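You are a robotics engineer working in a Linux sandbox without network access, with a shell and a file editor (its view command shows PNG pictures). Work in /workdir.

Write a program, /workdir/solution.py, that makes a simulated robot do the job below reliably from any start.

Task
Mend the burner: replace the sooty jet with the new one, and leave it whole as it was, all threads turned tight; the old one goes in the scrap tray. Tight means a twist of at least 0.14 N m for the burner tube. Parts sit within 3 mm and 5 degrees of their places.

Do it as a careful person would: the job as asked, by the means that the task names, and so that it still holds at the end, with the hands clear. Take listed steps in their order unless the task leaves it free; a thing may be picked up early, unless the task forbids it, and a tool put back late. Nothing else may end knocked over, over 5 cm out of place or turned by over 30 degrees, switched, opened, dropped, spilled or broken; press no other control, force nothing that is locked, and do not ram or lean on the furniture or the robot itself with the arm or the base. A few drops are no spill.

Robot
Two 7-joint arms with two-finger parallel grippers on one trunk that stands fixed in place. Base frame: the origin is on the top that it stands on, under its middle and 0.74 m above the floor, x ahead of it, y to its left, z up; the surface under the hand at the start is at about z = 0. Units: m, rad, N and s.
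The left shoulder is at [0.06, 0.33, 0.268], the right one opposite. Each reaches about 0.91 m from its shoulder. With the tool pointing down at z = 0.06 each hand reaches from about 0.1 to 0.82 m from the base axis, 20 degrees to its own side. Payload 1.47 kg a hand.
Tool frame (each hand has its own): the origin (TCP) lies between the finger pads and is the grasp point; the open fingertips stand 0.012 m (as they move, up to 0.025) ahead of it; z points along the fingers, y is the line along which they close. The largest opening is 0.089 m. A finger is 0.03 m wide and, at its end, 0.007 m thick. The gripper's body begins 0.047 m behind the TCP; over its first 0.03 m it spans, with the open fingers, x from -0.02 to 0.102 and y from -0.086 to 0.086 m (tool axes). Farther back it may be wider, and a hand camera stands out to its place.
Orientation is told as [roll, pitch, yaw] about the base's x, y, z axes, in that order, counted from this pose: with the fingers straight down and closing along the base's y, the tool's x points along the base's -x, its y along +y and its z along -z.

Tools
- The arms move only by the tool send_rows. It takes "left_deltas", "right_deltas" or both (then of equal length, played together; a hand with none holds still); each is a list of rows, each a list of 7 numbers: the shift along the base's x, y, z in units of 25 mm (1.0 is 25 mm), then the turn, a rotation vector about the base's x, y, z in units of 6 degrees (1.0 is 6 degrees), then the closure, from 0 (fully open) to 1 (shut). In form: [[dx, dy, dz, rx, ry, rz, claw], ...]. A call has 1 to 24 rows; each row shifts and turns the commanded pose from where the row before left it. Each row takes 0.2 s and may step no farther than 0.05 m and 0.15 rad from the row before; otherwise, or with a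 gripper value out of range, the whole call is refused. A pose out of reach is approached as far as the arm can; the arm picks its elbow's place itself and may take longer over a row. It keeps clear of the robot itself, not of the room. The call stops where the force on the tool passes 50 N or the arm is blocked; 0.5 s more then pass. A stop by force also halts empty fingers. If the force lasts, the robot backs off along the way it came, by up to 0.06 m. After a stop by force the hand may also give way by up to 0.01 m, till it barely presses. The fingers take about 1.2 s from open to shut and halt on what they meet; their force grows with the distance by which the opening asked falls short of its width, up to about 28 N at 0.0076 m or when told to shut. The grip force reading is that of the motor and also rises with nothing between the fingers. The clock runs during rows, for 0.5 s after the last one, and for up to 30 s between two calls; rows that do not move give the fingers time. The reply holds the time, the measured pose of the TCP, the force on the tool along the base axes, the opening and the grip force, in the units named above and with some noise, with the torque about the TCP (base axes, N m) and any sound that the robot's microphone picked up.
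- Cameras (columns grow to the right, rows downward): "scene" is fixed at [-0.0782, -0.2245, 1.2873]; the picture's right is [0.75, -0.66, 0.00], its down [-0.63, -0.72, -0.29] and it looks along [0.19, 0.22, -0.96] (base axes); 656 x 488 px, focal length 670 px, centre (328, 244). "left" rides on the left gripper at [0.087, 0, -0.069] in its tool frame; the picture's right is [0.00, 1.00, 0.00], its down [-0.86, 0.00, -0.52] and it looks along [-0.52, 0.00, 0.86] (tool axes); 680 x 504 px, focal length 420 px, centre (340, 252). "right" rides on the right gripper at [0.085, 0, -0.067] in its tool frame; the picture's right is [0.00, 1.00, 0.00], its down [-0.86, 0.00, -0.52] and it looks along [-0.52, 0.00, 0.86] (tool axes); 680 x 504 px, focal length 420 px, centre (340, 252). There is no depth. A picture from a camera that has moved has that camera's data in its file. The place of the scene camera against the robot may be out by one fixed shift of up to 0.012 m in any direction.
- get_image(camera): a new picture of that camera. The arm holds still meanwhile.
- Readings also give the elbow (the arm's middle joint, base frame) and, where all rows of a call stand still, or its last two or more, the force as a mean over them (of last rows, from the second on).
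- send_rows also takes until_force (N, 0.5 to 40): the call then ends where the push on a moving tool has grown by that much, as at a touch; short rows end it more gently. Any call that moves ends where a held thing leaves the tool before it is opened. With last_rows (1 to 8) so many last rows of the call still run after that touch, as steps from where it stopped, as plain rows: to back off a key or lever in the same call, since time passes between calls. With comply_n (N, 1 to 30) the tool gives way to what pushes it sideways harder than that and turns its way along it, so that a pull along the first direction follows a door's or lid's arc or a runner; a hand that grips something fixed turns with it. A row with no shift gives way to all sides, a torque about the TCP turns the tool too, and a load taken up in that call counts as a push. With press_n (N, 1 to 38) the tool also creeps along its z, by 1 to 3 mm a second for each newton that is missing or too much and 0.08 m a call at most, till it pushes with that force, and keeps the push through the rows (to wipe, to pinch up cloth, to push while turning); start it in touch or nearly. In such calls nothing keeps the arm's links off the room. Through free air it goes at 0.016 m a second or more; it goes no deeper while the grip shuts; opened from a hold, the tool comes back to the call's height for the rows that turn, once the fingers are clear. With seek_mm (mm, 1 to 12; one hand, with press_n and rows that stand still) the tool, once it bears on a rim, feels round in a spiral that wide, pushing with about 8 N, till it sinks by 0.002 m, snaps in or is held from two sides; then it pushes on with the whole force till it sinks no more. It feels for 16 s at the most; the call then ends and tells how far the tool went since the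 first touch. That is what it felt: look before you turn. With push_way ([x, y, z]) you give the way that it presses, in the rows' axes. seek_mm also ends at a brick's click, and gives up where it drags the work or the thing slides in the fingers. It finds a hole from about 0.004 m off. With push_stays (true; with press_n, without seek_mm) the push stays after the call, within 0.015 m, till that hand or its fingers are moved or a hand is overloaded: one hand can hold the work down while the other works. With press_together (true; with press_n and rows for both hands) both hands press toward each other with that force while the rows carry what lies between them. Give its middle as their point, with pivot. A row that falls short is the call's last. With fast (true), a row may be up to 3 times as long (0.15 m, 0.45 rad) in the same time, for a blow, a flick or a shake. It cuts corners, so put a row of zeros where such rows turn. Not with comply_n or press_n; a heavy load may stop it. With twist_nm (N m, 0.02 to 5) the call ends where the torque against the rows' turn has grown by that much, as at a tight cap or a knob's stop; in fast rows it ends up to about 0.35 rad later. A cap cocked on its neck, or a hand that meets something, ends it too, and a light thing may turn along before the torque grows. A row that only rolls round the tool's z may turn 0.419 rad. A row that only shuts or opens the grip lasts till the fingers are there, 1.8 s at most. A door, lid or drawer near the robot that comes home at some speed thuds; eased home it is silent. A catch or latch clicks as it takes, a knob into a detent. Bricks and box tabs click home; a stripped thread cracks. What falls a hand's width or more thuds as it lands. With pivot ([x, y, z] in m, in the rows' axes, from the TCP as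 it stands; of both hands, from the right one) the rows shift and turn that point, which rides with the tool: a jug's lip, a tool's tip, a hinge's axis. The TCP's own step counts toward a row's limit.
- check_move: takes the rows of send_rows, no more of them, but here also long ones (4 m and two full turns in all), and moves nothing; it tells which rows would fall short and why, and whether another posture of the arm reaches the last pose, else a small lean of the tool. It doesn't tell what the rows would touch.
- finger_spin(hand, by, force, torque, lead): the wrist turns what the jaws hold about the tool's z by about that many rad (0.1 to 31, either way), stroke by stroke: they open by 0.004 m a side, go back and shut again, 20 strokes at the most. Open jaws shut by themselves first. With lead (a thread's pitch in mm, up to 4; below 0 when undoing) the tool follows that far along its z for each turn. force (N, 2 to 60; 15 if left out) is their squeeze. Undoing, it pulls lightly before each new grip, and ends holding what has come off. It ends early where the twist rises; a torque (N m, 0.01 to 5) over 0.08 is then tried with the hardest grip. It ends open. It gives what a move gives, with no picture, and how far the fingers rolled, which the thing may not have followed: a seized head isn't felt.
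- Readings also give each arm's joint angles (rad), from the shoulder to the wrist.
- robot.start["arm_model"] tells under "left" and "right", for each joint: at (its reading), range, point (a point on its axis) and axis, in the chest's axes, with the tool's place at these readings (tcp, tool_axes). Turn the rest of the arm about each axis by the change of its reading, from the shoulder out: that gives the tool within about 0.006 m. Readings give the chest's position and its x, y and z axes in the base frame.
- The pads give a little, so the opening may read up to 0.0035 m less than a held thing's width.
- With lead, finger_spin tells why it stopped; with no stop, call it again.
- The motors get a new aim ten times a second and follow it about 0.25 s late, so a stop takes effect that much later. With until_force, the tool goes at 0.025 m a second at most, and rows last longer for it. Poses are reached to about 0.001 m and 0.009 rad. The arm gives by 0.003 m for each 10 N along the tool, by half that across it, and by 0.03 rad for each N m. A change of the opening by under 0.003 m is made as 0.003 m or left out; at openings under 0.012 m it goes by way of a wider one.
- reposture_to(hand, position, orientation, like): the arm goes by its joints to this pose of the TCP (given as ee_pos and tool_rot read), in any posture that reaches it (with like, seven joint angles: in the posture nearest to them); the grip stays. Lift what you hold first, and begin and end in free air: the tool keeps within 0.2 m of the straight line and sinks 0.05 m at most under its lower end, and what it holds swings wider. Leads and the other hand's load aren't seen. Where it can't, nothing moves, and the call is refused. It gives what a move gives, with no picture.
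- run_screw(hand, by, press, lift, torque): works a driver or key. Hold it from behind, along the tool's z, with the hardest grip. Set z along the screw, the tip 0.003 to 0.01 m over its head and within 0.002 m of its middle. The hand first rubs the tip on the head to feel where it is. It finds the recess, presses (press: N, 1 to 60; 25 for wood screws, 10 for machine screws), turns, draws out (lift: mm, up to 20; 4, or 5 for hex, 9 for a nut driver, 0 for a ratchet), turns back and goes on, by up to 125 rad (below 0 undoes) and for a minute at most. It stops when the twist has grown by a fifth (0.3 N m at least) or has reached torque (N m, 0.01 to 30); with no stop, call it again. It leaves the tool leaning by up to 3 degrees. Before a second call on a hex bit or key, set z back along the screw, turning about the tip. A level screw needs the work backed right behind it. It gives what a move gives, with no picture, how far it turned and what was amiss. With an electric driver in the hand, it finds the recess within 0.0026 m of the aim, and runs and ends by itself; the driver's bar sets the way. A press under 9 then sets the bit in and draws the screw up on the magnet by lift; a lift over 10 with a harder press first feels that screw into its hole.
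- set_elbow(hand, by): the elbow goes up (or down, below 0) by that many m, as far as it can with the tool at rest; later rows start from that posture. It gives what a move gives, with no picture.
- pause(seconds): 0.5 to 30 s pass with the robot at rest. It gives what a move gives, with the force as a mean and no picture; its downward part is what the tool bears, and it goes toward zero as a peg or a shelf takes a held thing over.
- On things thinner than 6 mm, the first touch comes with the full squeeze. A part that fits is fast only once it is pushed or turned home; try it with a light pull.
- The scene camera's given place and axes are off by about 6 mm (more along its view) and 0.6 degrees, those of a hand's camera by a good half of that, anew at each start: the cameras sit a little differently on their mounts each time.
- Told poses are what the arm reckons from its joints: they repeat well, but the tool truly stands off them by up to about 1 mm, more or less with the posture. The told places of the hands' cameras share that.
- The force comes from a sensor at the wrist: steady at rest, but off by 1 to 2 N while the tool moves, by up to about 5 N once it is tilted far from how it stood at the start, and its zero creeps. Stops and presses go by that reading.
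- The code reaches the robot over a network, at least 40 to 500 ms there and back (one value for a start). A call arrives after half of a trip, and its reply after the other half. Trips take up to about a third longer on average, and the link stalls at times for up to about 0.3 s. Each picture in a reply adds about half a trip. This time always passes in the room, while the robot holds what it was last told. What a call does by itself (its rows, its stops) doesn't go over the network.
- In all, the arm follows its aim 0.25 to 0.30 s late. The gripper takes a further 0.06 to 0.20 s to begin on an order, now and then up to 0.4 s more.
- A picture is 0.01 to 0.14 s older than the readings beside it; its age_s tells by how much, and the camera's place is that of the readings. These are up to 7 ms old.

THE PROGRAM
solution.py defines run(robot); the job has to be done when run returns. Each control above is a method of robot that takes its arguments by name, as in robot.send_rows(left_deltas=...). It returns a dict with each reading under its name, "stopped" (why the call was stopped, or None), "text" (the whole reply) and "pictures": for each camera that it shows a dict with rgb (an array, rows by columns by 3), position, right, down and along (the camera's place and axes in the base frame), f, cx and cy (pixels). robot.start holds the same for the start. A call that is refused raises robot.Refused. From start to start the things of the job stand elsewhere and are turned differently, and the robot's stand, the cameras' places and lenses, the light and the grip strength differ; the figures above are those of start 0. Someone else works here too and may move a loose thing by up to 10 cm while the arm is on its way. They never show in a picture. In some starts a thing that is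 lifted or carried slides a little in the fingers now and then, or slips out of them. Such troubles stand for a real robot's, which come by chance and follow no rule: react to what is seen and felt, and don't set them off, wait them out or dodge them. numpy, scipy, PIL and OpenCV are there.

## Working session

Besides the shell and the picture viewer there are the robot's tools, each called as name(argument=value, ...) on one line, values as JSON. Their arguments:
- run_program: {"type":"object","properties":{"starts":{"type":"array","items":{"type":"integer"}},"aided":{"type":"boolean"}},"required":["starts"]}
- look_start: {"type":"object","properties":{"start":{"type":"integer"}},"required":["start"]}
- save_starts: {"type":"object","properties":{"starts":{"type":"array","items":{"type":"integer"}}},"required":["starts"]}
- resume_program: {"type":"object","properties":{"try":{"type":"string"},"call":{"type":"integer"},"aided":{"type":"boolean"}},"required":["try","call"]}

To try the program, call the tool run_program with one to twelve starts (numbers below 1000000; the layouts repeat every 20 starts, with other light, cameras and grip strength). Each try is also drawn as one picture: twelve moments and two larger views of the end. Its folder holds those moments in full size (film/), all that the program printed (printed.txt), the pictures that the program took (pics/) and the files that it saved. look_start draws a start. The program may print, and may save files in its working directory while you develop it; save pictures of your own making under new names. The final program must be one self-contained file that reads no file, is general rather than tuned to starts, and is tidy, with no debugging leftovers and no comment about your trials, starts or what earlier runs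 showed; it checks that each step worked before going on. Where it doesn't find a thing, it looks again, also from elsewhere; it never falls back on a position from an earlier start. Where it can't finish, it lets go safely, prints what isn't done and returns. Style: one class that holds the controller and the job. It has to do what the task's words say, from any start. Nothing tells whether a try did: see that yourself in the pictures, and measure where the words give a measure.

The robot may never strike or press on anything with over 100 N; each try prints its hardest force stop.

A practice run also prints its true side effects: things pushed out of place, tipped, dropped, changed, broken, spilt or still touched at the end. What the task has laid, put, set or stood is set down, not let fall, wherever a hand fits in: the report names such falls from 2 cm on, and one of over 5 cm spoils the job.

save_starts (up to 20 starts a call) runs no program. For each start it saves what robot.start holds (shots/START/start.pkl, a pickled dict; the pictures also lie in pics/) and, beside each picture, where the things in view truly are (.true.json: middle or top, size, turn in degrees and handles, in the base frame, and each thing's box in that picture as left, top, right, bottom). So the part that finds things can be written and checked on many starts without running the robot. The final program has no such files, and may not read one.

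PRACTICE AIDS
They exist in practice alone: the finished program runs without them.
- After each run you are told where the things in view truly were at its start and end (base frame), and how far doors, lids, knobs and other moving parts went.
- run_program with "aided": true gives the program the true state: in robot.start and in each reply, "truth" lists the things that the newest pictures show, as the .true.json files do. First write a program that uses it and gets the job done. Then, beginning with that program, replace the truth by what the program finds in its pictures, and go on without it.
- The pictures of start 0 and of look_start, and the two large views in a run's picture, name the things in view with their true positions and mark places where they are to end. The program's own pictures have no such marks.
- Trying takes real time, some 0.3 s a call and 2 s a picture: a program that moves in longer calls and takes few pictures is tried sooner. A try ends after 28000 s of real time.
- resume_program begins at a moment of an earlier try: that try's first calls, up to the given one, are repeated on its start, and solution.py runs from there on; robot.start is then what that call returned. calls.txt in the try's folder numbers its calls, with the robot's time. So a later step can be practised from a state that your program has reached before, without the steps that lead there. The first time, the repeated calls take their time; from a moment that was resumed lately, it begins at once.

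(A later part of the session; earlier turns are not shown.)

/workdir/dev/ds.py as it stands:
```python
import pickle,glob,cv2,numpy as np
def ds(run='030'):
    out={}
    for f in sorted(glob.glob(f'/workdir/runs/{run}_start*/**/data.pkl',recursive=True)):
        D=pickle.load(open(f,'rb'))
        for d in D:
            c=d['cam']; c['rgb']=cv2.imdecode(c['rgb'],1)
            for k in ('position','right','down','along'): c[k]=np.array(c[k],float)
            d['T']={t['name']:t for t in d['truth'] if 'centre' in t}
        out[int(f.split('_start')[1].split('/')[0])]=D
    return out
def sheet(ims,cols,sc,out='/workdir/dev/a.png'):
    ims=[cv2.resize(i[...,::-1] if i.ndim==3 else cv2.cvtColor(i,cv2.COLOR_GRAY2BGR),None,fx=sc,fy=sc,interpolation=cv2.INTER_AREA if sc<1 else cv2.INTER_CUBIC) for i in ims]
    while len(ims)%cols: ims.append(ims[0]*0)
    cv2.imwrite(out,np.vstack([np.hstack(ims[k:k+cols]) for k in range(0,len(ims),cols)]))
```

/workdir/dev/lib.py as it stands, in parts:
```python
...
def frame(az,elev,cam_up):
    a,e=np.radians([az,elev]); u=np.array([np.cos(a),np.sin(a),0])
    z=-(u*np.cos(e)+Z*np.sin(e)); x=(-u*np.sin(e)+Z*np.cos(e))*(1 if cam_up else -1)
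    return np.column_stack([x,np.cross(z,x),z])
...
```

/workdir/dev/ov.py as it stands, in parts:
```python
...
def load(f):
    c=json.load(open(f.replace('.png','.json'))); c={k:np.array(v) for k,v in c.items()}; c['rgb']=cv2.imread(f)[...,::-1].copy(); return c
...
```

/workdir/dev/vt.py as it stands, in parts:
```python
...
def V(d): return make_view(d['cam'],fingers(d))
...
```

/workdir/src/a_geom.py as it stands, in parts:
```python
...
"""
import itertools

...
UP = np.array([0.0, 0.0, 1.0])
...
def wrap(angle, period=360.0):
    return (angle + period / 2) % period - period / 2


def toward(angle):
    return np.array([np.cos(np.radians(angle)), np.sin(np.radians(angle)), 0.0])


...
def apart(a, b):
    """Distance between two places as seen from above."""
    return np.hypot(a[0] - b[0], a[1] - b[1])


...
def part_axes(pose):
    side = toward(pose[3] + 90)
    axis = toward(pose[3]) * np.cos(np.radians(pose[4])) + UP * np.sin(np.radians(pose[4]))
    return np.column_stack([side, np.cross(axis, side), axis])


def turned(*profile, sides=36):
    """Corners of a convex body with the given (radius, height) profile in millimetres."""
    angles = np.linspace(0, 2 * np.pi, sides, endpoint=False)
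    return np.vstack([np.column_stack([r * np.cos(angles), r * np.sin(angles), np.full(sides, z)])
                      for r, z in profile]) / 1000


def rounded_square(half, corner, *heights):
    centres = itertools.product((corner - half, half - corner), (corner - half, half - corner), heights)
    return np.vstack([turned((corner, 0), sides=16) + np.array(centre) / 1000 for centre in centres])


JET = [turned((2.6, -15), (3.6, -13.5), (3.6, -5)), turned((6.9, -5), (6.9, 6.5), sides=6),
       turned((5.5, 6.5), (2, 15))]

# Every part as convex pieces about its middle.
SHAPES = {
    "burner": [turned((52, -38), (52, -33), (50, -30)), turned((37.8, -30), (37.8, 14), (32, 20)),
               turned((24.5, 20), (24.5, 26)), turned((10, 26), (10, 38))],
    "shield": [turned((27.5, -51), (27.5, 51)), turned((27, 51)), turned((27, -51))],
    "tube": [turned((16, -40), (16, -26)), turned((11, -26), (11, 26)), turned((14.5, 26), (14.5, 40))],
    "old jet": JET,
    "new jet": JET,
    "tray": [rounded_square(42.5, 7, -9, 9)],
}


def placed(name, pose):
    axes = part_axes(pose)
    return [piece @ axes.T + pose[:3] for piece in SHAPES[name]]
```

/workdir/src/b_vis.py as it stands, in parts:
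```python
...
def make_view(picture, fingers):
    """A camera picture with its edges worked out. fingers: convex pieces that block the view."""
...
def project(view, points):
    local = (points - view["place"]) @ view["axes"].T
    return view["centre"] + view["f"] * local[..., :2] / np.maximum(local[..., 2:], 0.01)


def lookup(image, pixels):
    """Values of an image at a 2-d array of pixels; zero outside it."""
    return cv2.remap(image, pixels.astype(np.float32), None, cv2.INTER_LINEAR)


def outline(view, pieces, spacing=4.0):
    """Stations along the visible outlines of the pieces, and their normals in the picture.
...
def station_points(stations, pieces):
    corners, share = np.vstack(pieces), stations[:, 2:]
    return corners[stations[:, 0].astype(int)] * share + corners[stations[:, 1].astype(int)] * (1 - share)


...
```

View /workdir/dev/a.png

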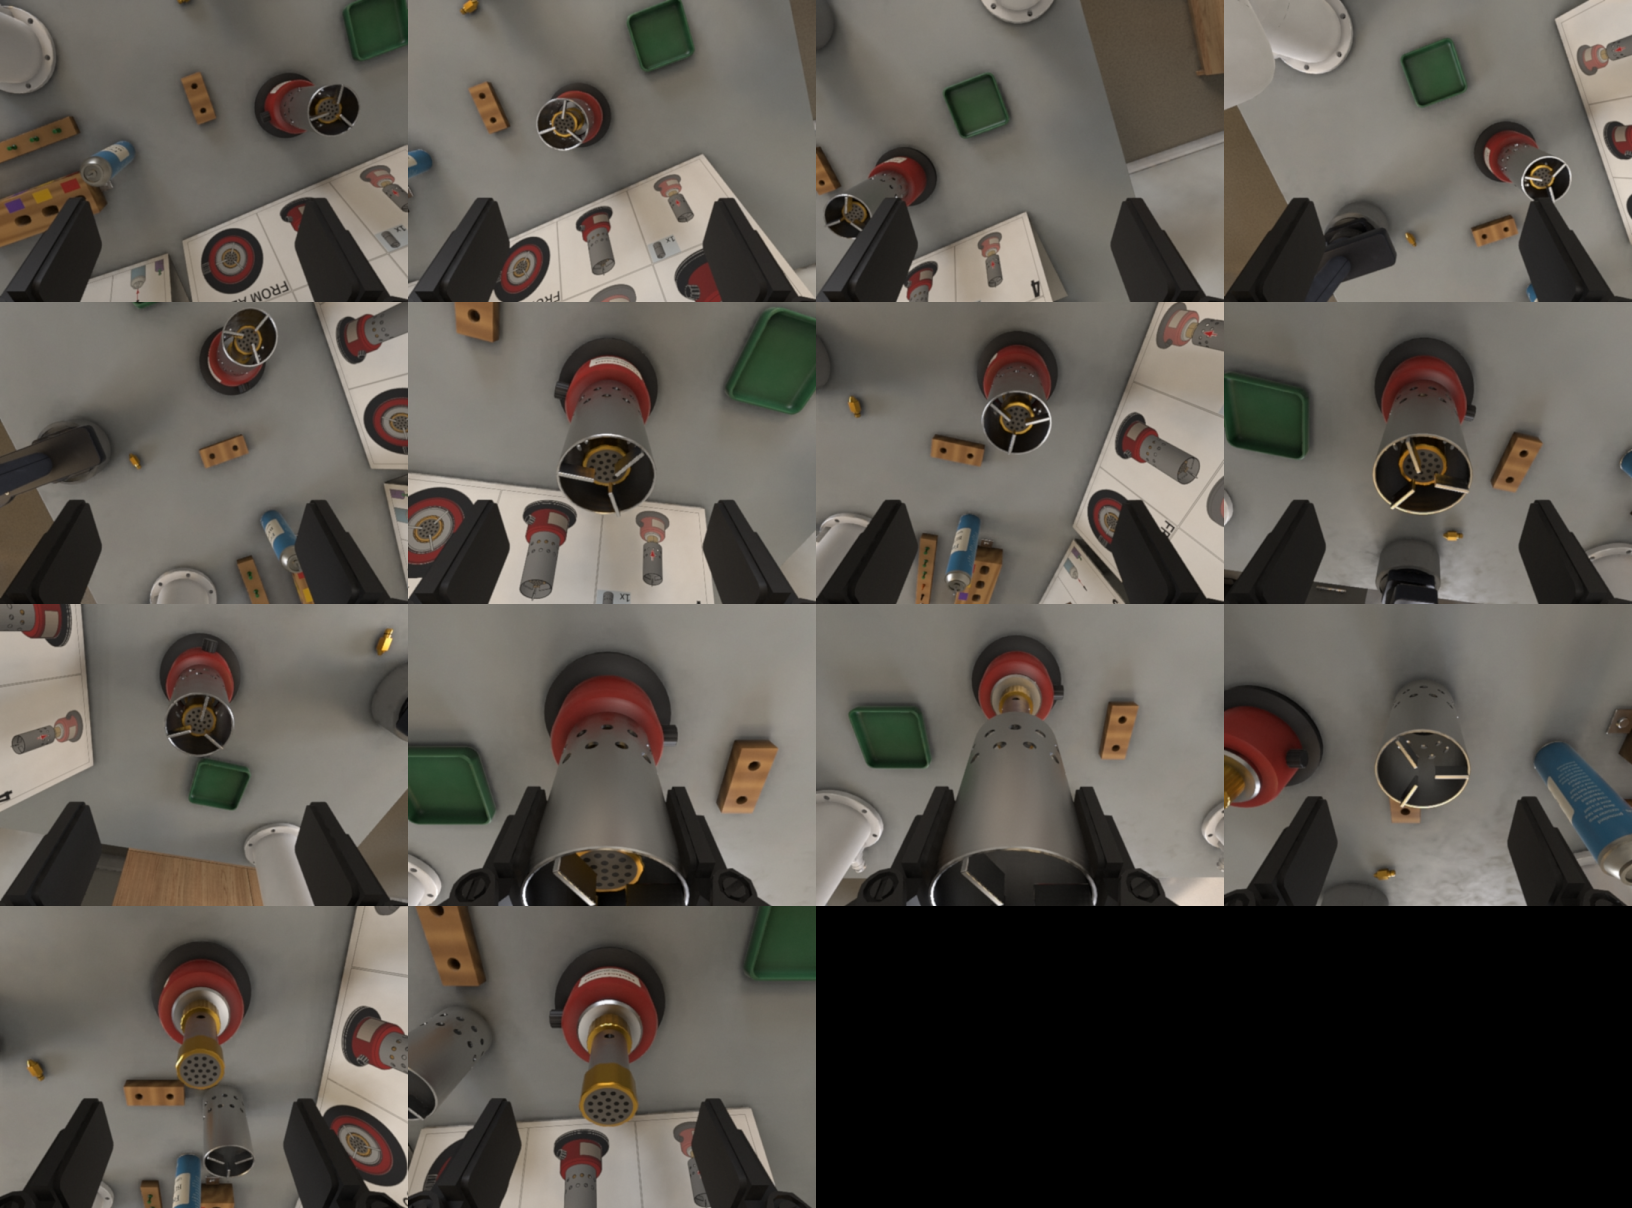

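```bash
cd /workdir; cat > /tmp/t.py <<'E'
import sys; sys.path.insert(0,'/workdir/dev')
from vt import *
d=pickle.load(open('shots/0/start.pkl','rb')); m=d['arm_model']['right']
print(m.keys()); tcp=np.array(m['tcp']); A=np.array(m['tool_axes'])
for p,a in zip(m['point'],m['axis']): print(((np.array(p)-tcp)@A.T*1000).round(0), np.array(a)@A.T)
print([k for k in d if k!='pictures'])
D=ds('030')
for s,L in D.items():
    print(s,[ (np.array(x['pos'])*1000).round(1).tolist() for x in L[:2]], end=' ')
    meds=[np.median(x['cam']['rgb'].reshape(-1,3),0) for x in L[:5]]
    print(np.median(meds,0), np.array(meds)[:,1])
E
python /tmp/t.py; sed -n 1,12p runs/029_start16/calls.txt | cut -c1-200; ls runs/029_start16 runs/029_start16/pics | head -30
```

```text
dict_keys(['at', 'range', 'point', 'axis', 'slides', 'tcp', 'tool_axes'])
[ 328. -277.   10.] [ 0.  0. -1.]
[ 328. -277.   10.] [0.58 0.81 0.  ]
[ 367. -304. -279.] [ 0.13 -0.09 -0.99]
[ 327. -271. -288.] [0.64 0.77 0.01]
[  59.  -48. -247.] [-0.73  0.6   0.33]
[  59.  -48. -247.] [0.64 0.77 0.  ]
[   0.    0. -150.] [0. 0. 1.]
['stopped', 'text', 'time_s', 'left_ee_pos', 'left_tool_rot', 'left_wrist_force', 'left_ft_torque', 'left_opening', 'left_grip_force', 'left_joint angles', 'left_elbow', 'right_ee_pos', 'right_tool_rot', 'right_wrist_force', 'right_ft_torque', 'right_opening', 'right_grip_force', 'right_joint angles', 'right_elbow', 'chest position', 'chest axes', 'arm_model']
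101 [[279.6, -100.1, 330.8], [329.8, 80.1, 329.9]] [122. 116.  99.] [116. 116. 115. 133. 108.]
102 [[279.5, -100.3, 330.4], [329.7, 80.4, 330.8]] [111. 107.  95.] [107.  99.  99. 113. 122.]
104 [[280.2, -100.3, 329.7], [330.1, 80.2, 329.4]] [112. 107.  99.] [ 94. 112. 102. 122. 107.]
106 [[279.7, -101.1, 329.6], [331.1, 79.3, 329.8]] [132. 122. 110.] [120. 122. 115. 141. 128.]
109 [[279.9, -100.5, 329.6], [330.6, 78.9, 330.3]] [133. 121. 113.] [121. 117. 119. 127. 132.]
110 [[279.5, -100.1, 330.6], [330.2, 80.0, 329.8]] [113. 105.  92.] [105. 104. 103. 116. 114.]
113 [[279.7, -99.9, 330.0], [330.2, 80.6, 330.2]] [141. 125. 107.] [125. 122. 106. 134. 136.]
118 [[280.1, -100.6, 330.0], [329.7, 80.3, 329.9]] [103.  97.  85.] [98. 97. 95. 90. 99.]
1 2.6 s send_rows
2 6.5 s send_rows
3 8.3 s send_rows
4 10.8 s send_rows
5 12.7 s send_rows
6 15.0 s send_rows
7 17.0 s send_rows
8 18.9 s send_rows
9 20.5 s send_rows
10 22.6 s send_rows
11 24.4 s send_rows
12 26.6 s send_rows
runs/029_start16:
calls.txt
film
film.png
pics
printed.txt
solution.py

runs/029_start16/pics:
182_right.json
182_right.png
185_right.json
185_right.png
188_right.json
188_right.png
190_right.json
190_right.png
192_right.json
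192_right.png
195_right.json
195_right.png
```

```bash
cd /workdir; cat > /tmp/t.py <<'E'
import sys; sys.path.insert(0,'/workdir/dev')
from vt import *
D=ds('030')
cmd=[(0.28,-0.10,0.33),(0.33,0.08,0.33),(0.28,0.25,0.33),(0.17,0.12,0.33),(0.2,-0.05,0.33)]
for s in (106,109,118):
  for i,x in enumerate(D[s]):
    c=x['cam']; A=np.array([c['right'],c['down'],c['along']])
    print(s,x['tag'],((c['position']-x['pos'])@x['rot']*1000).round(1),(A@x['rot']).round(3)[2], ((x['pos']-cmd[i])*1000).round(1) if i<5 else ((x['pos']-x['T']['bench burner']['centre'])*1000).round(1), c.get('age_s'))
E
python /tmp/t.py; tail -5 runs/029_start16/printed.txt | cut -c1-250; grep -h "seek\|felt\|sank" runs/*/printed.txt | head -5 | cut -c1-400
```

```text
106 survey [ 86.7   0.6 -70.1] [-0.52  0.    0.86] [-0.3 -1.1 -0.4] 0.043
106 survey [ 87.2   0.4 -69.9] [-0.52  0.    0.86] [ 1.1 -0.7 -0.2] 0.039
106 survey [ 86.4  -0.1 -70. ] [-0.51  0.    0.86] [ 0.6 -0.4  0.5] 0.034
106 survey [ 86.9  -0.5 -69.4] [-0.52 -0.    0.86] [ 1.1 -0.3  0. ] 0.05
106 survey [ 87.1  -0.4 -69.5] [-0.52  0.    0.86] [ 0.6 -0.3 -0.3] 0.048
106 cal [ 86.7   0.6 -70. ] [-0.52  0.    0.86] [ -1.    0.5 162.9] 0.038
106 cal [ 87.4  -0.7 -69.7] [-0.52  0.    0.86] [ -0.8  -0.1 232.1] 0.025
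106 cal [ 86.6  -1.  -69.9] [-0.52 -0.    0.86] [ -0.8   0.1 163.3] 0.039
106 cal [ 86.2  -0.  -69.9] [-0.52  0.    0.85] [ -0.2  -0.6 232.3] 0.027
106 held [ 86.7  -0.4 -70. ] [-0.52 -0.    0.86] [-0.6  0.3 96.8] 0.039
106 held [ 86.4  -0.9 -70. ] [-0.52 -0.    0.86] [ -0.2  -0.3 197. ] 0.033
106 parked [ 87.   -0.7 -69.7] [-0.52 -0.    0.85] [  29.9 -150.9  111.9] 0.052
106 tube [ 86.7   0.1 -70. ] [-0.51 -0.    0.86] [ -0.1   0.  161.7] 0.035
106 tube [ 86.5   0.6 -70.1] [-0.52  0.    0.86] [ -1.    0.1 131.2] 0.035
109 survey [ 87.7   0.6 -69.8] [-0.52  0.    0.85] [-0.1 -0.5 -0.4] 0.045
109 survey [ 87.3   0.3 -69.8] [-0.52  0.    0.85] [ 0.6 -1.1  0.3] 0.024
109 survey [ 87.3   0.3 -69.3] [-0.52  0.    0.85] [ 0.5 -0.6  1.4] 0.047
109 survey [ 87.3  -0.  -70. ] [-0.52  0.    0.86] [-0.3  0.2  0. ] 0.03
109 survey [ 87.4  -0.3 -69.7] [-0.52  0.    0.86] [-0.1 -0.2 -0.2] 0.044
109 cal [ 86.9   0.5 -69.8] [-0.52  0.    0.85] [ -1.1   0.  162.6] 0.03
109 cal [ 87.3  -0.4 -69.7] [-0.52  0.    0.86] [ -0.6  -0.6 232.2] 0.031
109 cal [ 86.4  -0.5 -70. ] [-0.52  0.    0.86] [ -1.2  -0.4 163. ] 0.015
109 cal [ 86.2  -0.2 -70.1] [-0.52  0.    0.86] [ -1.2  -0.7 232.1] 0.017
109 held [ 86.7  -0.6 -69.7] [-0.52  0.    0.86] [-1.4 -0.6 96.9] 0.033
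109 held [ 86.7  -0.3 -70.4] [-0.51 -0.    0.86] [ -1.6  -0.8 196.8] 0.027
109 parked [ 86.3  -0.3 -70.3] [-0.52 -0.    0.86] [ 29.9 139.4 112.2] 0.041
109 tube [ 87.1  -0.3 -70.3] [-0.52  0.    0.86] [ -0.6  -1.5 162.3] 0.027
109 tube [ 86.7   0.5 -69.6] [-0.52 -0.    0.85] [  0.   -0.6 132.1] 0.048
118 survey [ 86.8  -0.2 -70.6] [-0.51  0.    0.86] [ 0.1 -0.6  0. ] 0.099
118 survey [ 87.   -0.8 -69.7] [-0.52  0.    0.85] [-0.3  0.3 -0.1] 0.096
118 survey [ 86.6  -0.7 -70.1] [-0.52  0.    0.86] [ 0.1  0.2 -0.3] 0.077
118 survey [ 87.    0.6 -69.6] [-0.52 -0.    0.86] [-0.6 -0.6  0. ] 0.097
118 survey [ 86.4  -0.4 -70.2] [-0.52  0.    0.86] [-0.6  0.3  0.1] 0.078
118 cal [ 86.8  -0.  -70. ] [-0.52  0.    0.85] [ -1.   -0.7 162.7] 0.088
118 cal [ 86.4  -0.1 -70.1] [-0.52  0.    0.86] [ -1.   -0.1 232.5] 0.075
118 cal [ 86.  -0. -70.] [-0.52 -0.    0.86] [ -0.9  -0.7 162. ] 0.073
118 cal [ 86.7   0.4 -69.8] [-0.52 -0.    0.85] [ -1.   -0.6 232.6] 0.073
118 held [ 86.3   0.7 -70. ] [-0.52 -0.    0.86] [-0.4 -0.2 97.2] 0.094
118 held [ 86.6  -0.1 -69.7] [-0.52 -0.    0.86] [ -1.2  -1.  196.8] 0.094
118 parked [ 86.7   0.  -69.8] [-0.52 -0.    0.86] [-130.6   19.9  112.3] 0.079
118 tube [ 86.4   0.  -70. ] [-0.52  0.    0.86] [ -0.6  -0.4 161.6] 0.096
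118 tube [ 86.9  -0.5 -69.9] [-0.52 -0.    0.85] [ -0.5  -0.6 131.6] 0.084
press 8 [ -0.2   0.3 108. ] [-1.3, -1.4, 8.5] 0.012 [([0.334, 0.145, 0.038], -88.0, 0), ([0.334, 0.145, 0.086], -5.0, 1)]
press 14 [ -0.3   0.5 107. ] [-0.4, -1.3, 13.0] 0.012 [([0.334, 0.145, 0.038], -88.0, 0), ([0.334, 0.145, 0.085], -5.0, 1)]
[rows] t=259.7 r p=[333.4 145.5 102.7] r=[ -0.4  -0.1 144.9] F=[0.6, 0.4, 16.4] T=[-0.09, 0.07, 0.01] op=12.0 gf=27.7 heard: snap
press 18 [ -0.6   0.5 102.7] [0.6, 0.4, 16.4] 0.012 [([0.334, 0.145, 0.038], -88.0, 0), ([0.334, 0.145, 0.081], -5.0, 0)]
up [ -3.1  -5.1 131.1] [0.3, 0.3, 0.2] 0.026 [([0.334, 0.145, 0.038], -88.0, 0), ([0.334, 0.145, 0.081], -5.0, 0)]
```

```bash
cd /workdir; cat > /tmp/t.py <<'E'
import sys; sys.path.insert(0,'/workdir/dev')
from vt import *
D=ds('030')
ims=[]
for s,L in D.items():
    W=[V(d) for d in L[:9]]
    grey=np.median(np.vstack([w['rgb'][::8,::8][w['open'][::8,::8]>0] for w in W[:5]]),0)
    T={}
    for d in L[:9]: T.update(d['T'])
    B=np.array(T['bench burner']['centre'])
    out=[]
    for nm,P in (('red',[B+toward(a)*.038+[0,0,0.005] for a in range(0,360,30)]),('tray',[T['scrap tray']['centre']]),('jet',[T['new jet']['centre']] if 'new jet' in T else []),('block',[B*[1,1,0]+[-.05,-.125,.02]])):
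        px=[]
        for w in W:
            for p in P:
                u,v=project(w,np.array(p)).astype(int)
                if 5<u<675 and 5<v<499 and w['open'][v,u]: px.append(w['rgb'][v-3:v+4,u-3:u+4].reshape(-1,3))
        if not px: continue
        px=np.vstack(px)/grey
        hsv=cv2.cvtColor(px[None].astype(np.float32),cv2.COLOR_RGB2HSV)[0]; hsv=hsv[hsv[:,1]>0.3]
        out.append(f"{nm} h{np.percentile(wrap(hsv[:,0]),[10,50,90]).round()} s{np.percentile(hsv[:,1],[10,50,90]).round(1)} v{np.median(hsv[:,2]):.1f}")
    print(s,grey.round(),' | '.join(out))
    for w in W[1:2]+W[3:4]:
        rough=np.sqrt((w['slope'][0]**2+w['slope'][1]**2).mean(2))
        ims.append(np.clip(rough/0.03*255,0,255).astype(np.uint8))
sheet(ims[:12],4,0.55)
E
python /tmp/t.py
```

```text
101 [125. 119. 102.] red h[ 2.  4. 33.] s[0.4 0.6 0.7] v0.8 | tray h[122. 128. 130.] s[0.3 0.4 0.4] v0.6 | jet h[35. 41. 47.] s[0.4 0.6 0.7] v1.0 | block h[27. 28. 29.] s[0.5 0.5 0.5] v1.1
102 [114. 111.  98.] red h[ 2.  4. 31.] s[0.4 0.6 0.7] v0.8 | tray h[124. 128. 132.] s[0.4 0.4 0.4] v0.6 | jet h[39. 41. 43.] s[0.5 0.7 0.8] v1.0 | block h[28. 29. 29.] s[0.5 0.5 0.5] v1.1
104 [113. 109. 101.] red h[ 2.  3. 35.] s[0.4 0.6 0.7] v0.8 | tray h[126. 130. 131.] s[0.3 0.4 0.4] v0.6 | jet h[37. 39. 53.] s[0.4 0.6 0.7] v1.1 | block h[28. 29. 30.] s[0.5 0.5 0.6] v1.1
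106 [137. 128. 115.] red h[ 2.  4. 34.] s[0.4 0.6 0.7] v0.8 | tray h[128. 132. 134.] s[0.4 0.4 0.4] v0.6 | jet h[38. 40. 52.] s[0.4 0.7 0.8] v1.1 | block h[29. 29. 30.] s[0.5 0.5 0.5] v1.0
109 [136. 126. 119.] red h[ 2.  3. 36.] s[0.4 0.6 0.7] v0.8 | tray h[ 46. 126. 128.] s[0.3 0.3 0.4] v0.6 | jet h[34. 39. 42.] s[0.4 0.7 0.9] v0.9 | block h[28. 29. 30.] s[0.5 0.5 0.5] v1.0
110 [117. 111.  98.] red h[ 2.  4. 25.] s[0.4 0.6 0.7] v0.8 | tray h[ 32. 116. 134.] s[0.3 0.3 0.5] v0.6 | jet h[40. 42. 52.] s[0.4 0.7 0.8] v1.3 | block h[28. 28. 29.] s[0.4 0.5 0.5] v1.1
113 [143. 129. 110.] red h[ 2.  4. 29.] s[0.4 0.6 0.7] v0.7 | tray h[ 33. 125. 131.] s[0.3 0.3 0.6] v0.6 | jet h[40. 42. 51.] s[0.5 0.6 0.8] v1.1 | block h[28. 29. 29.] s[0.5 0.5 0.5] v1.0
118 [106.  99.  87.] red h[ 2.  4. 34.] s[0.4 0.6 0.7] v0.8 | tray h[124. 127. 129.] s[0.3 0.4 0.4] v0.6 | jet h[41. 42. 43.] s[0.6 0.7 0.8] v1.5 | block h[29. 29. 30.] s[0.5 0.5 0.6] v1.1
```

View /workdir/dev/a.png

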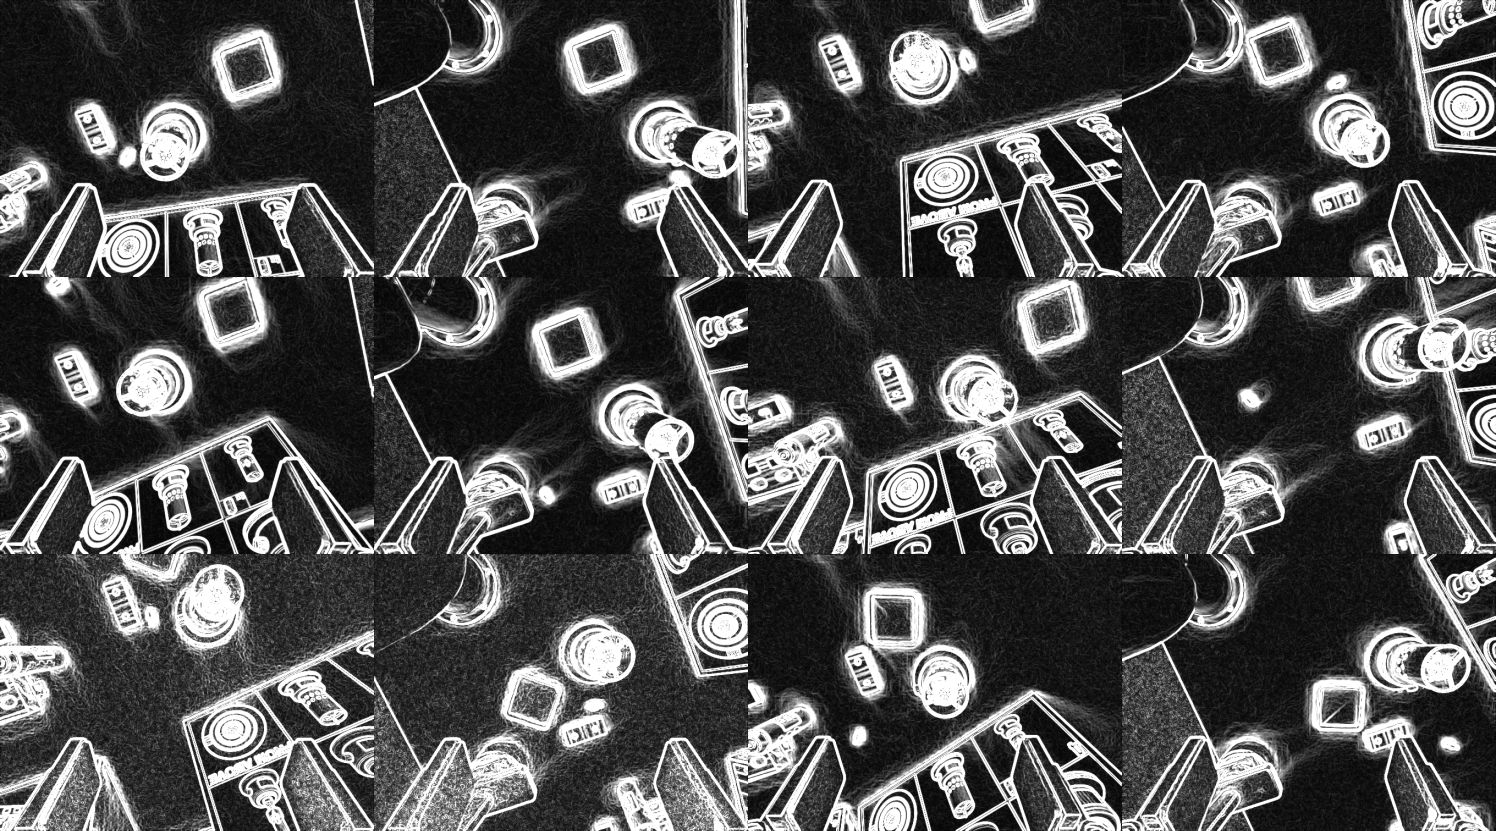

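```bash
cd /workdir; python - <<'E'
s=open('src/a_geom.py').read()
i=s.index('# Every part as convex pieces'); 
s=s[:i]+'''# Every part as convex pieces about its middle.
SHAPES = {
    "burner": [turned((52.5, -38), (52.5, -29)), turned((38.5, -29), (38.5, 15.5), (33, 20)),
               turned((24.2, 20), (24.2, 26)), turned((10, 26), (10, 38))],
    "shield": [turned((27.4, -51), (27.4, 51)), turned((26.6, 51)), turned((26.6, -51))],
    "tube": [turned((15.9, -40), (15.9, -22)), turned((12.2, -22), (12.2, 26)), turned((14.6, 26), (14.6, 40))],
    "old jet": JET,
    "new jet": JET,
    "tray": [rounded_square(42.5, 7, -9, 9)],
}
RADIUS = {name: max(np.hypot(*piece[:, :2].T).max() for piece in pieces) for name, pieces in SHAPES.items()}
HALF_LENGTH = {name: max(piece[:, 2].max() for piece in pieces) for name, pieces in SHAPES.items()}

# Height of each part's middle over the table when it sits in the burner.
SEAT = {"shield": 0.109, "tube": 0.104, "old jet": 0.081, "new jet": 0.081}


def placed(name, pose):
    axes = part_axes(pose)
    return [piece @ axes.T + pose[:3] for piece in SHAPES[name]]


def standing(name, place, heading=0.0):
    return np.array([place[0], place[1], HALF_LENGTH[name], heading, 90.0])


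def seated(name, burner):
    return np.array([burner[0], burner[1], SEAT[name], 0.0, 90.0])


def box(x0, x1, y0, y1, z0, z1, spacing=np.inf):
    """Points that fill a box; only its corners if no spacing is given."""
    lines = [np.linspace(a, b, max(2, int(abs(b - a) / spacing) + 2)) for a, b in ((x0, x1), (y0, y1), (z0, z1))]
    return np.array(list(itertools.product(*lines)))


def fingertip_reach(opening):
    """How far the fingertips stand ahead of the TCP; they swing on links 55 mm long."""
    return np.sqrt(0.055 ** 2 - (opening / 2 - 0.0089) ** 2) - 0.030


def finger_pieces(opening, margin=0.0, spacing=np.inf):
    """The two fingers as boxes in the tool frame."""
    tip, inner, wide = fingertip_reach(opening), opening / 2 - margin, 0.015 + margin
    steps = ((0.007, tip - 0.015, tip + margin), (0.016, tip - 0.038, tip - 0.015), (0.040, -0.06, tip - 0.038))
    return [box(-wide, wide, side * inner, side * (opening / 2 + thick + margin), back, front, spacing)
            for side in (1, -1) for thick, back, front in steps]


@functools.lru_cache
def hand_points(opening):
    """Points that fill fingers, gripper, camera and wrist, in the tool frame."""
    knuckle = 0.062 + 0.27 * opening
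    return np.vstack(finger_pieces(opening, spacing=0.012) + [
        box(-0.02, 0.02, -knuckle, knuckle, -0.09, -0.047, 0.025),
        box(-0.04, 0.04, -0.06, 0.06, -0.19, -0.065, 0.03),
        box(0.04, 0.11, -0.045, 0.045, -0.10, -0.045, 0.025),
        turned((55, -200), (100, -215), (120, -250), (100, -290), sides=24)])
'''
s=s.replace('import itertools','import functools\nimport itertools')
open('src/a_geom.py','w').write(s)
E
cat > src/c_room.py <<'E'


# ---------------------------------------------------------------------------------------------
# The table and what stands on it

CELL = 0.005
ROOM_CORNER = np.array([-0.10, -0.45, 0.0])
ROOM_CELLS = np.stack(np.meshgrid(np.arange(170), np.arange(200), [0], indexing="ij"), -1)[:, :, 0]
GROUND = ROOM_CORNER + CELL * ROOM_CELLS
LEVELS = 60

# Hue, its spread, and least saturation of the parts that have a colour.
COLOURS = {"burner": (3, 14, 0.35), "tray": (127, 25, 0.2), "new jet": (42, 10, 0.3), "tube": (42, 10, 0.3)}


def table_colour(views):
    return np.median(np.vstack([view["rgb"][::8, ::8][view["open"][::8, ::8] > 0] for view in views]), axis=0)


def colour_mask(view, grey, name):
    hue, spread, least = COLOURS[name]
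    hsv = cv2.cvtColor((view["rgb"] / grey).astype(np.float32), cv2.COLOR_RGB2HSV)
    return (np.clip(2 - 2 * np.abs(wrap(hsv[..., 0] - hue)) / spread, 0, 1)
            * np.clip((hsv[..., 1] - least) / 0.15, 0, 1) * (hsv[..., 2] > 0.25) * view["open"])


def bare_table(view, grey):
    """The pixels that show the bare table: a wide, smooth region of its colour."""
    rough = np.sqrt(sum(cv2.GaussianBlur(slope, (0, 0), 1.0).mean(2) ** 2 for slope in view["slope"]))
    hsv = cv2.cvtColor((view["rgb"] / grey).astype(np.float32), cv2.COLOR_RGB2HSV)
    smooth = (rough < 0.013) & (cv2.blur(hsv[..., 1], (5, 5)) < 0.2) & (view["open"] > 0)
    labels, _ = ndimage.label(ndimage.binary_opening(smooth, iterations=2, border_value=1))
    table = np.zeros(smooth.shape, bool)
    for label in np.flatnonzero(np.bincount(labels.ravel()) > 0.08 * smooth.size):
        if label and 0.6 < np.median(hsv[..., 2][labels == label]) < 1.3:
            table |= labels == label
    return ndimage.binary_dilation(table, iterations=2).astype(np.uint8)


def carve_heights(views, grey):
    """For each cell of the table the height up to which no picture has shown it to be empty."""
    tables = [bare_table(view, grey) for view in views]
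    heights = np.full(GROUND.shape[:2], LEVELS * CELL)
    for level in CELL * np.arange(LEVELS)[::-1]:
        empty = sum(lookup(table, project(view, GROUND + level * UP)) for view, table in zip(views, tables))
        heights[empty > 0] = level
    return heights


def peaks(score, count, least):
    """Places of the highest local maxima of a map over the table."""
    tops = np.argwhere((score == ndimage.maximum_filter(score, 7)) & (score > least))
    return [GROUND[i, j] for i, j in sorted(tops, key=lambda top: -score[tuple(top)])[:count]]


def blob_map(views, masks, height, radius):
    """How well the pictures agree that a masked blob of this radius is at each place and height."""
    total, seen = 0.0, 0.0
    for view, mask in zip(views, masks):
        pixels = project(view, GROUND + height * UP)
        size = radius * view["f"] / (view["place"][2] - height)
        small = cv2.resize(mask.astype(np.float32), None, fx=0.5, fy=0.5, interpolation=cv2.INTER_AREA)
        blob = cv2.GaussianBlur(small, (0, 0), size / 3) - cv2.GaussianBlur(small, (0, 0), size)
        visible = lookup(view["open"], pixels)
        total, seen = total + np.sqrt(np.maximum(lookup(blob, pixels / 2), 0)) * visible, seen + visible
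    return total / (seen + 0.5)
E
cat > dev/vt.py <<'E'
import sys,glob; sys.path.insert(0,'/workdir/dev')
from ds import *
for f in sorted(glob.glob('/workdir/src/[a-d]_*.py')): exec(open(f).read())
np.set_printoptions(suppress=True,precision=2,linewidth=200)
def V(d): return make_view(d['cam'],[b@d['rot'].T+d['pos'] for b in finger_pieces(d['opening'],0.002)])
def draw(view,pieces,half=None,sc=3):
    P,N=outline(view,pieces); P=station_points(P,pieces); px=project(view,P); c=px.mean(0) if len(px) else np.array([340,252]); half=half or 110
    u0,v0=c-half; M=np.array([[sc,0,-u0*sc],[0,sc,-v0*sc]],float)
    im=cv2.warpAffine(np.clip(view['rgb']*150/np.median(view['rgb']),0,255).astype(np.uint8),M,(int(2*half*sc),)*2,flags=cv2.INTER_CUBIC)
    for q in px@M[:,:2].T+M[:,2]: cv2.circle(im,tuple(int(round(a)) for a in q),1,(0,255,0),-1)
    return im
def hmap(H): return cv2.applyColorMap(np.clip(np.sqrt(H[::-1,::-1]/0.3)*255,0,255).astype(np.uint8),cv2.COLORMAP_TURBO)[...,::-1]
E
cat > /tmp/t.py <<'E'
import sys,time; sys.path.insert(0,'/workdir/dev')
from vt import *
D=ds('030'); ims=[]
for s,L in D.items():
    W=[V(d) for d in L[:9]]; grey=table_colour(W[:5]); T={}
    for d in L[:9]: T.update(d['T'])
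    t=time.time(); H=carve_heights(W,grey); ims.append(hmap(H)); t=time.time()-t
    out=[]
    for n,tn,h,r in (('burner','bench burner',0.04,0.04),('tray','scrap tray',0.01,0.045),('new jet','new jet',0.006,0.01)):
        S=blob_map(W[:5],[colour_mask(w,grey,n) for w in W[:5]],h,r)
        P=peaks(S,4,0.05); out.append(n+' '+' '.join(f"{apart(p,T[tn]['centre'])*1000:.0f}:{S[tuple(((p-ROOM_CORNER)/CELL).round().astype(int)[:2])]:.2f}" for p in P))
    print(s,round(t,1),' | '.join(out))
sheet(ims,4,2.0)
E
python /tmp/t.py
```

```text
101 1.5 burner 16:0.39 185:0.34 220:0.33 | tray 7:0.60 | new jet 8:0.50 344:0.28 294:0.23 332:0.22
102 1.2 burner 191:0.33 10:0.32 211:0.28 370:0.21 | tray 11:0.58 581:0.07 | new jet 523:0.64 6:0.41 602:0.41 395:0.34
104 1.2 burner 22:0.38 381:0.35 181:0.30 266:0.29 | tray 5:0.60 566:0.06 | new jet 407:0.53 11:0.51 296:0.27 333:0.24
106 1.1 burner 15:0.39 341:0.34 208:0.31 230:0.28 | tray 0:0.61 551:0.08 | new jet 523:0.57 7:0.54 492:0.24 418:0.22
109 1.6 burner 7:0.36 211:0.33 197:0.25 365:0.24 | tray 4:0.56 363:0.08 | new jet 349:0.62 3:0.53 473:0.45 507:0.42
110 1.1 burner 25:0.39 172:0.33 303:0.30 370:0.17 | tray 6:0.57 362:0.07 | new jet 3:0.49 183:0.25 294:0.25 224:0.24
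113 1.1 burner 122:0.34 18:0.31 167:0.28 365:0.25 | tray 4:0.53 345:0.07 | new jet 288:0.62 1:0.49 411:0.43 371:0.41
118 1.2 burner 373:0.41 22:0.38 269:0.32 227:0.31 | tray 5:0.63 566:0.07 | new jet 3:0.57 420:0.52 379:0.26 203:0.25
```

View /workdir/dev/a.png

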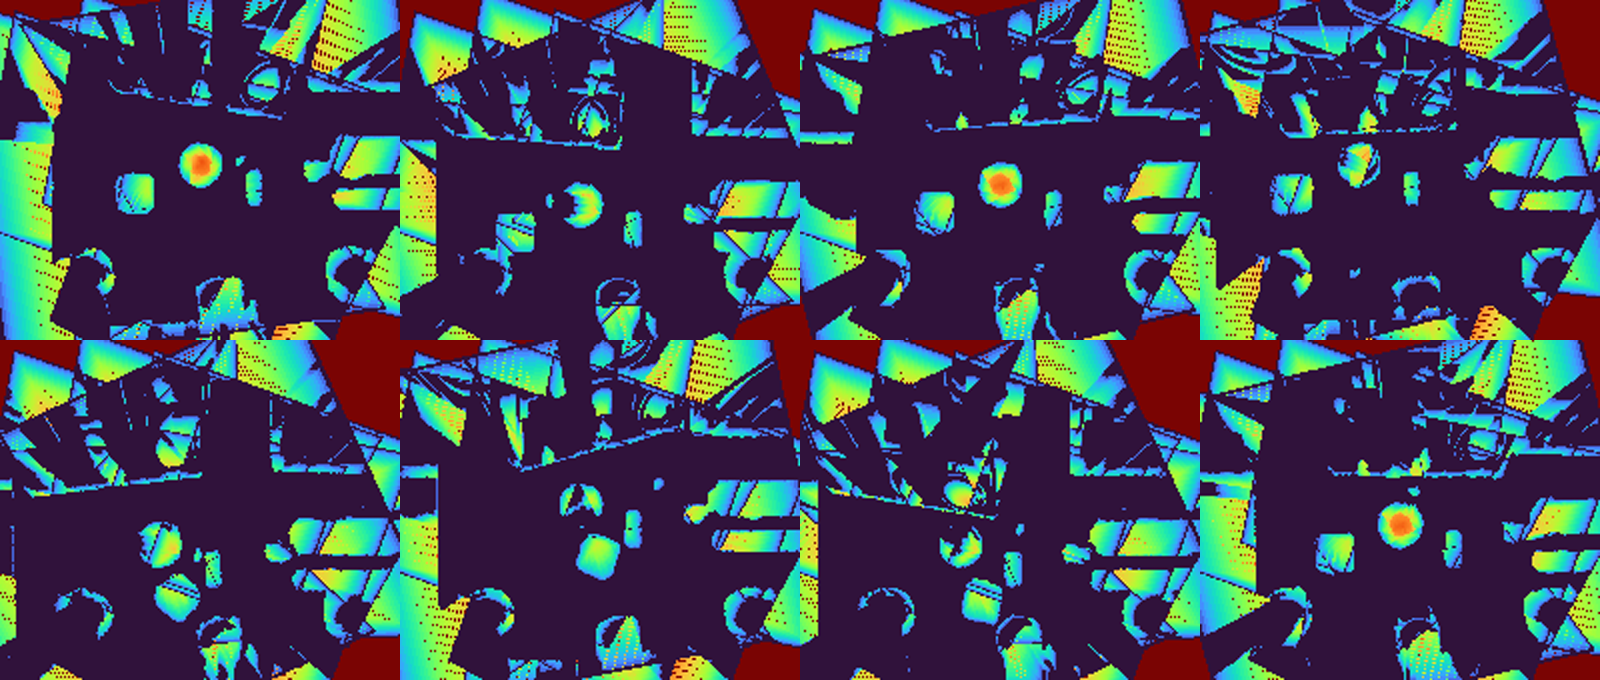

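```bash
cd /workdir; cat > /tmp/t.py <<'E'
import sys,time; sys.path.insert(0,'/workdir/dev')
from vt import *
D=ds('030'); ims=[]
for s in (102,106,109):
    L=D[s]; W=[V(d) for d in L[:9]]; grey=table_colour(W[:5])
    for w in [W[i] for i in (0,1,3,5,7)]:
        m=bare_table(w,grey); im=w['rgb'].copy(); im[m>0]=im[m>0]*[0.6,0.6,1.4]; ims.append(np.clip(im,0,255).astype(np.uint8))
sheet(ims,5,0.45)
E
python /tmp/t.py
```

```text
(no output)
```

View /workdir/dev/a.png

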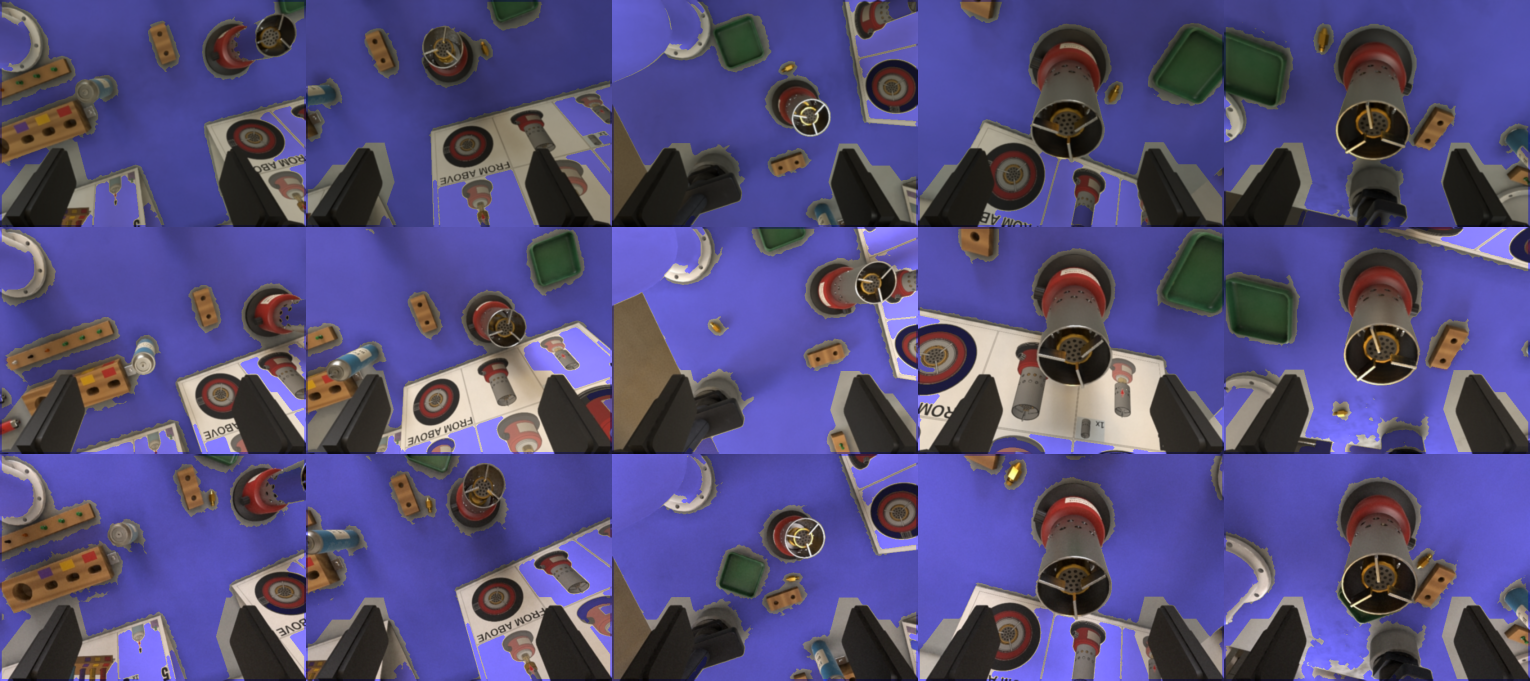

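```bash
cd /workdir; python - <<'E'
s=open('src/c_room.py').read()
s=s.replace('ndimage.binary_opening(smooth, iterations=2, border_value=1))','ndimage.binary_erosion(smooth, iterations=3))').replace('binary_dilation(table, iterations=2)','binary_dilation(table, iterations=5)')
open('src/c_room.py','w').write(s)
E
cat > /tmp/t.py <<'E'
import sys,time; sys.path.insert(0,'/workdir/dev')
from vt import *
D=ds('030'); ims=[]
for s,L in D.items():
    W=[V(d) for d in L[:9]]; grey=table_colour(W[:5]); T={}
    H=carve_heights(W,grey); ims.append(hmap(H))
sheet(ims,4,2.0)
E
python /tmp/t.py
```

```text
(no output)
```

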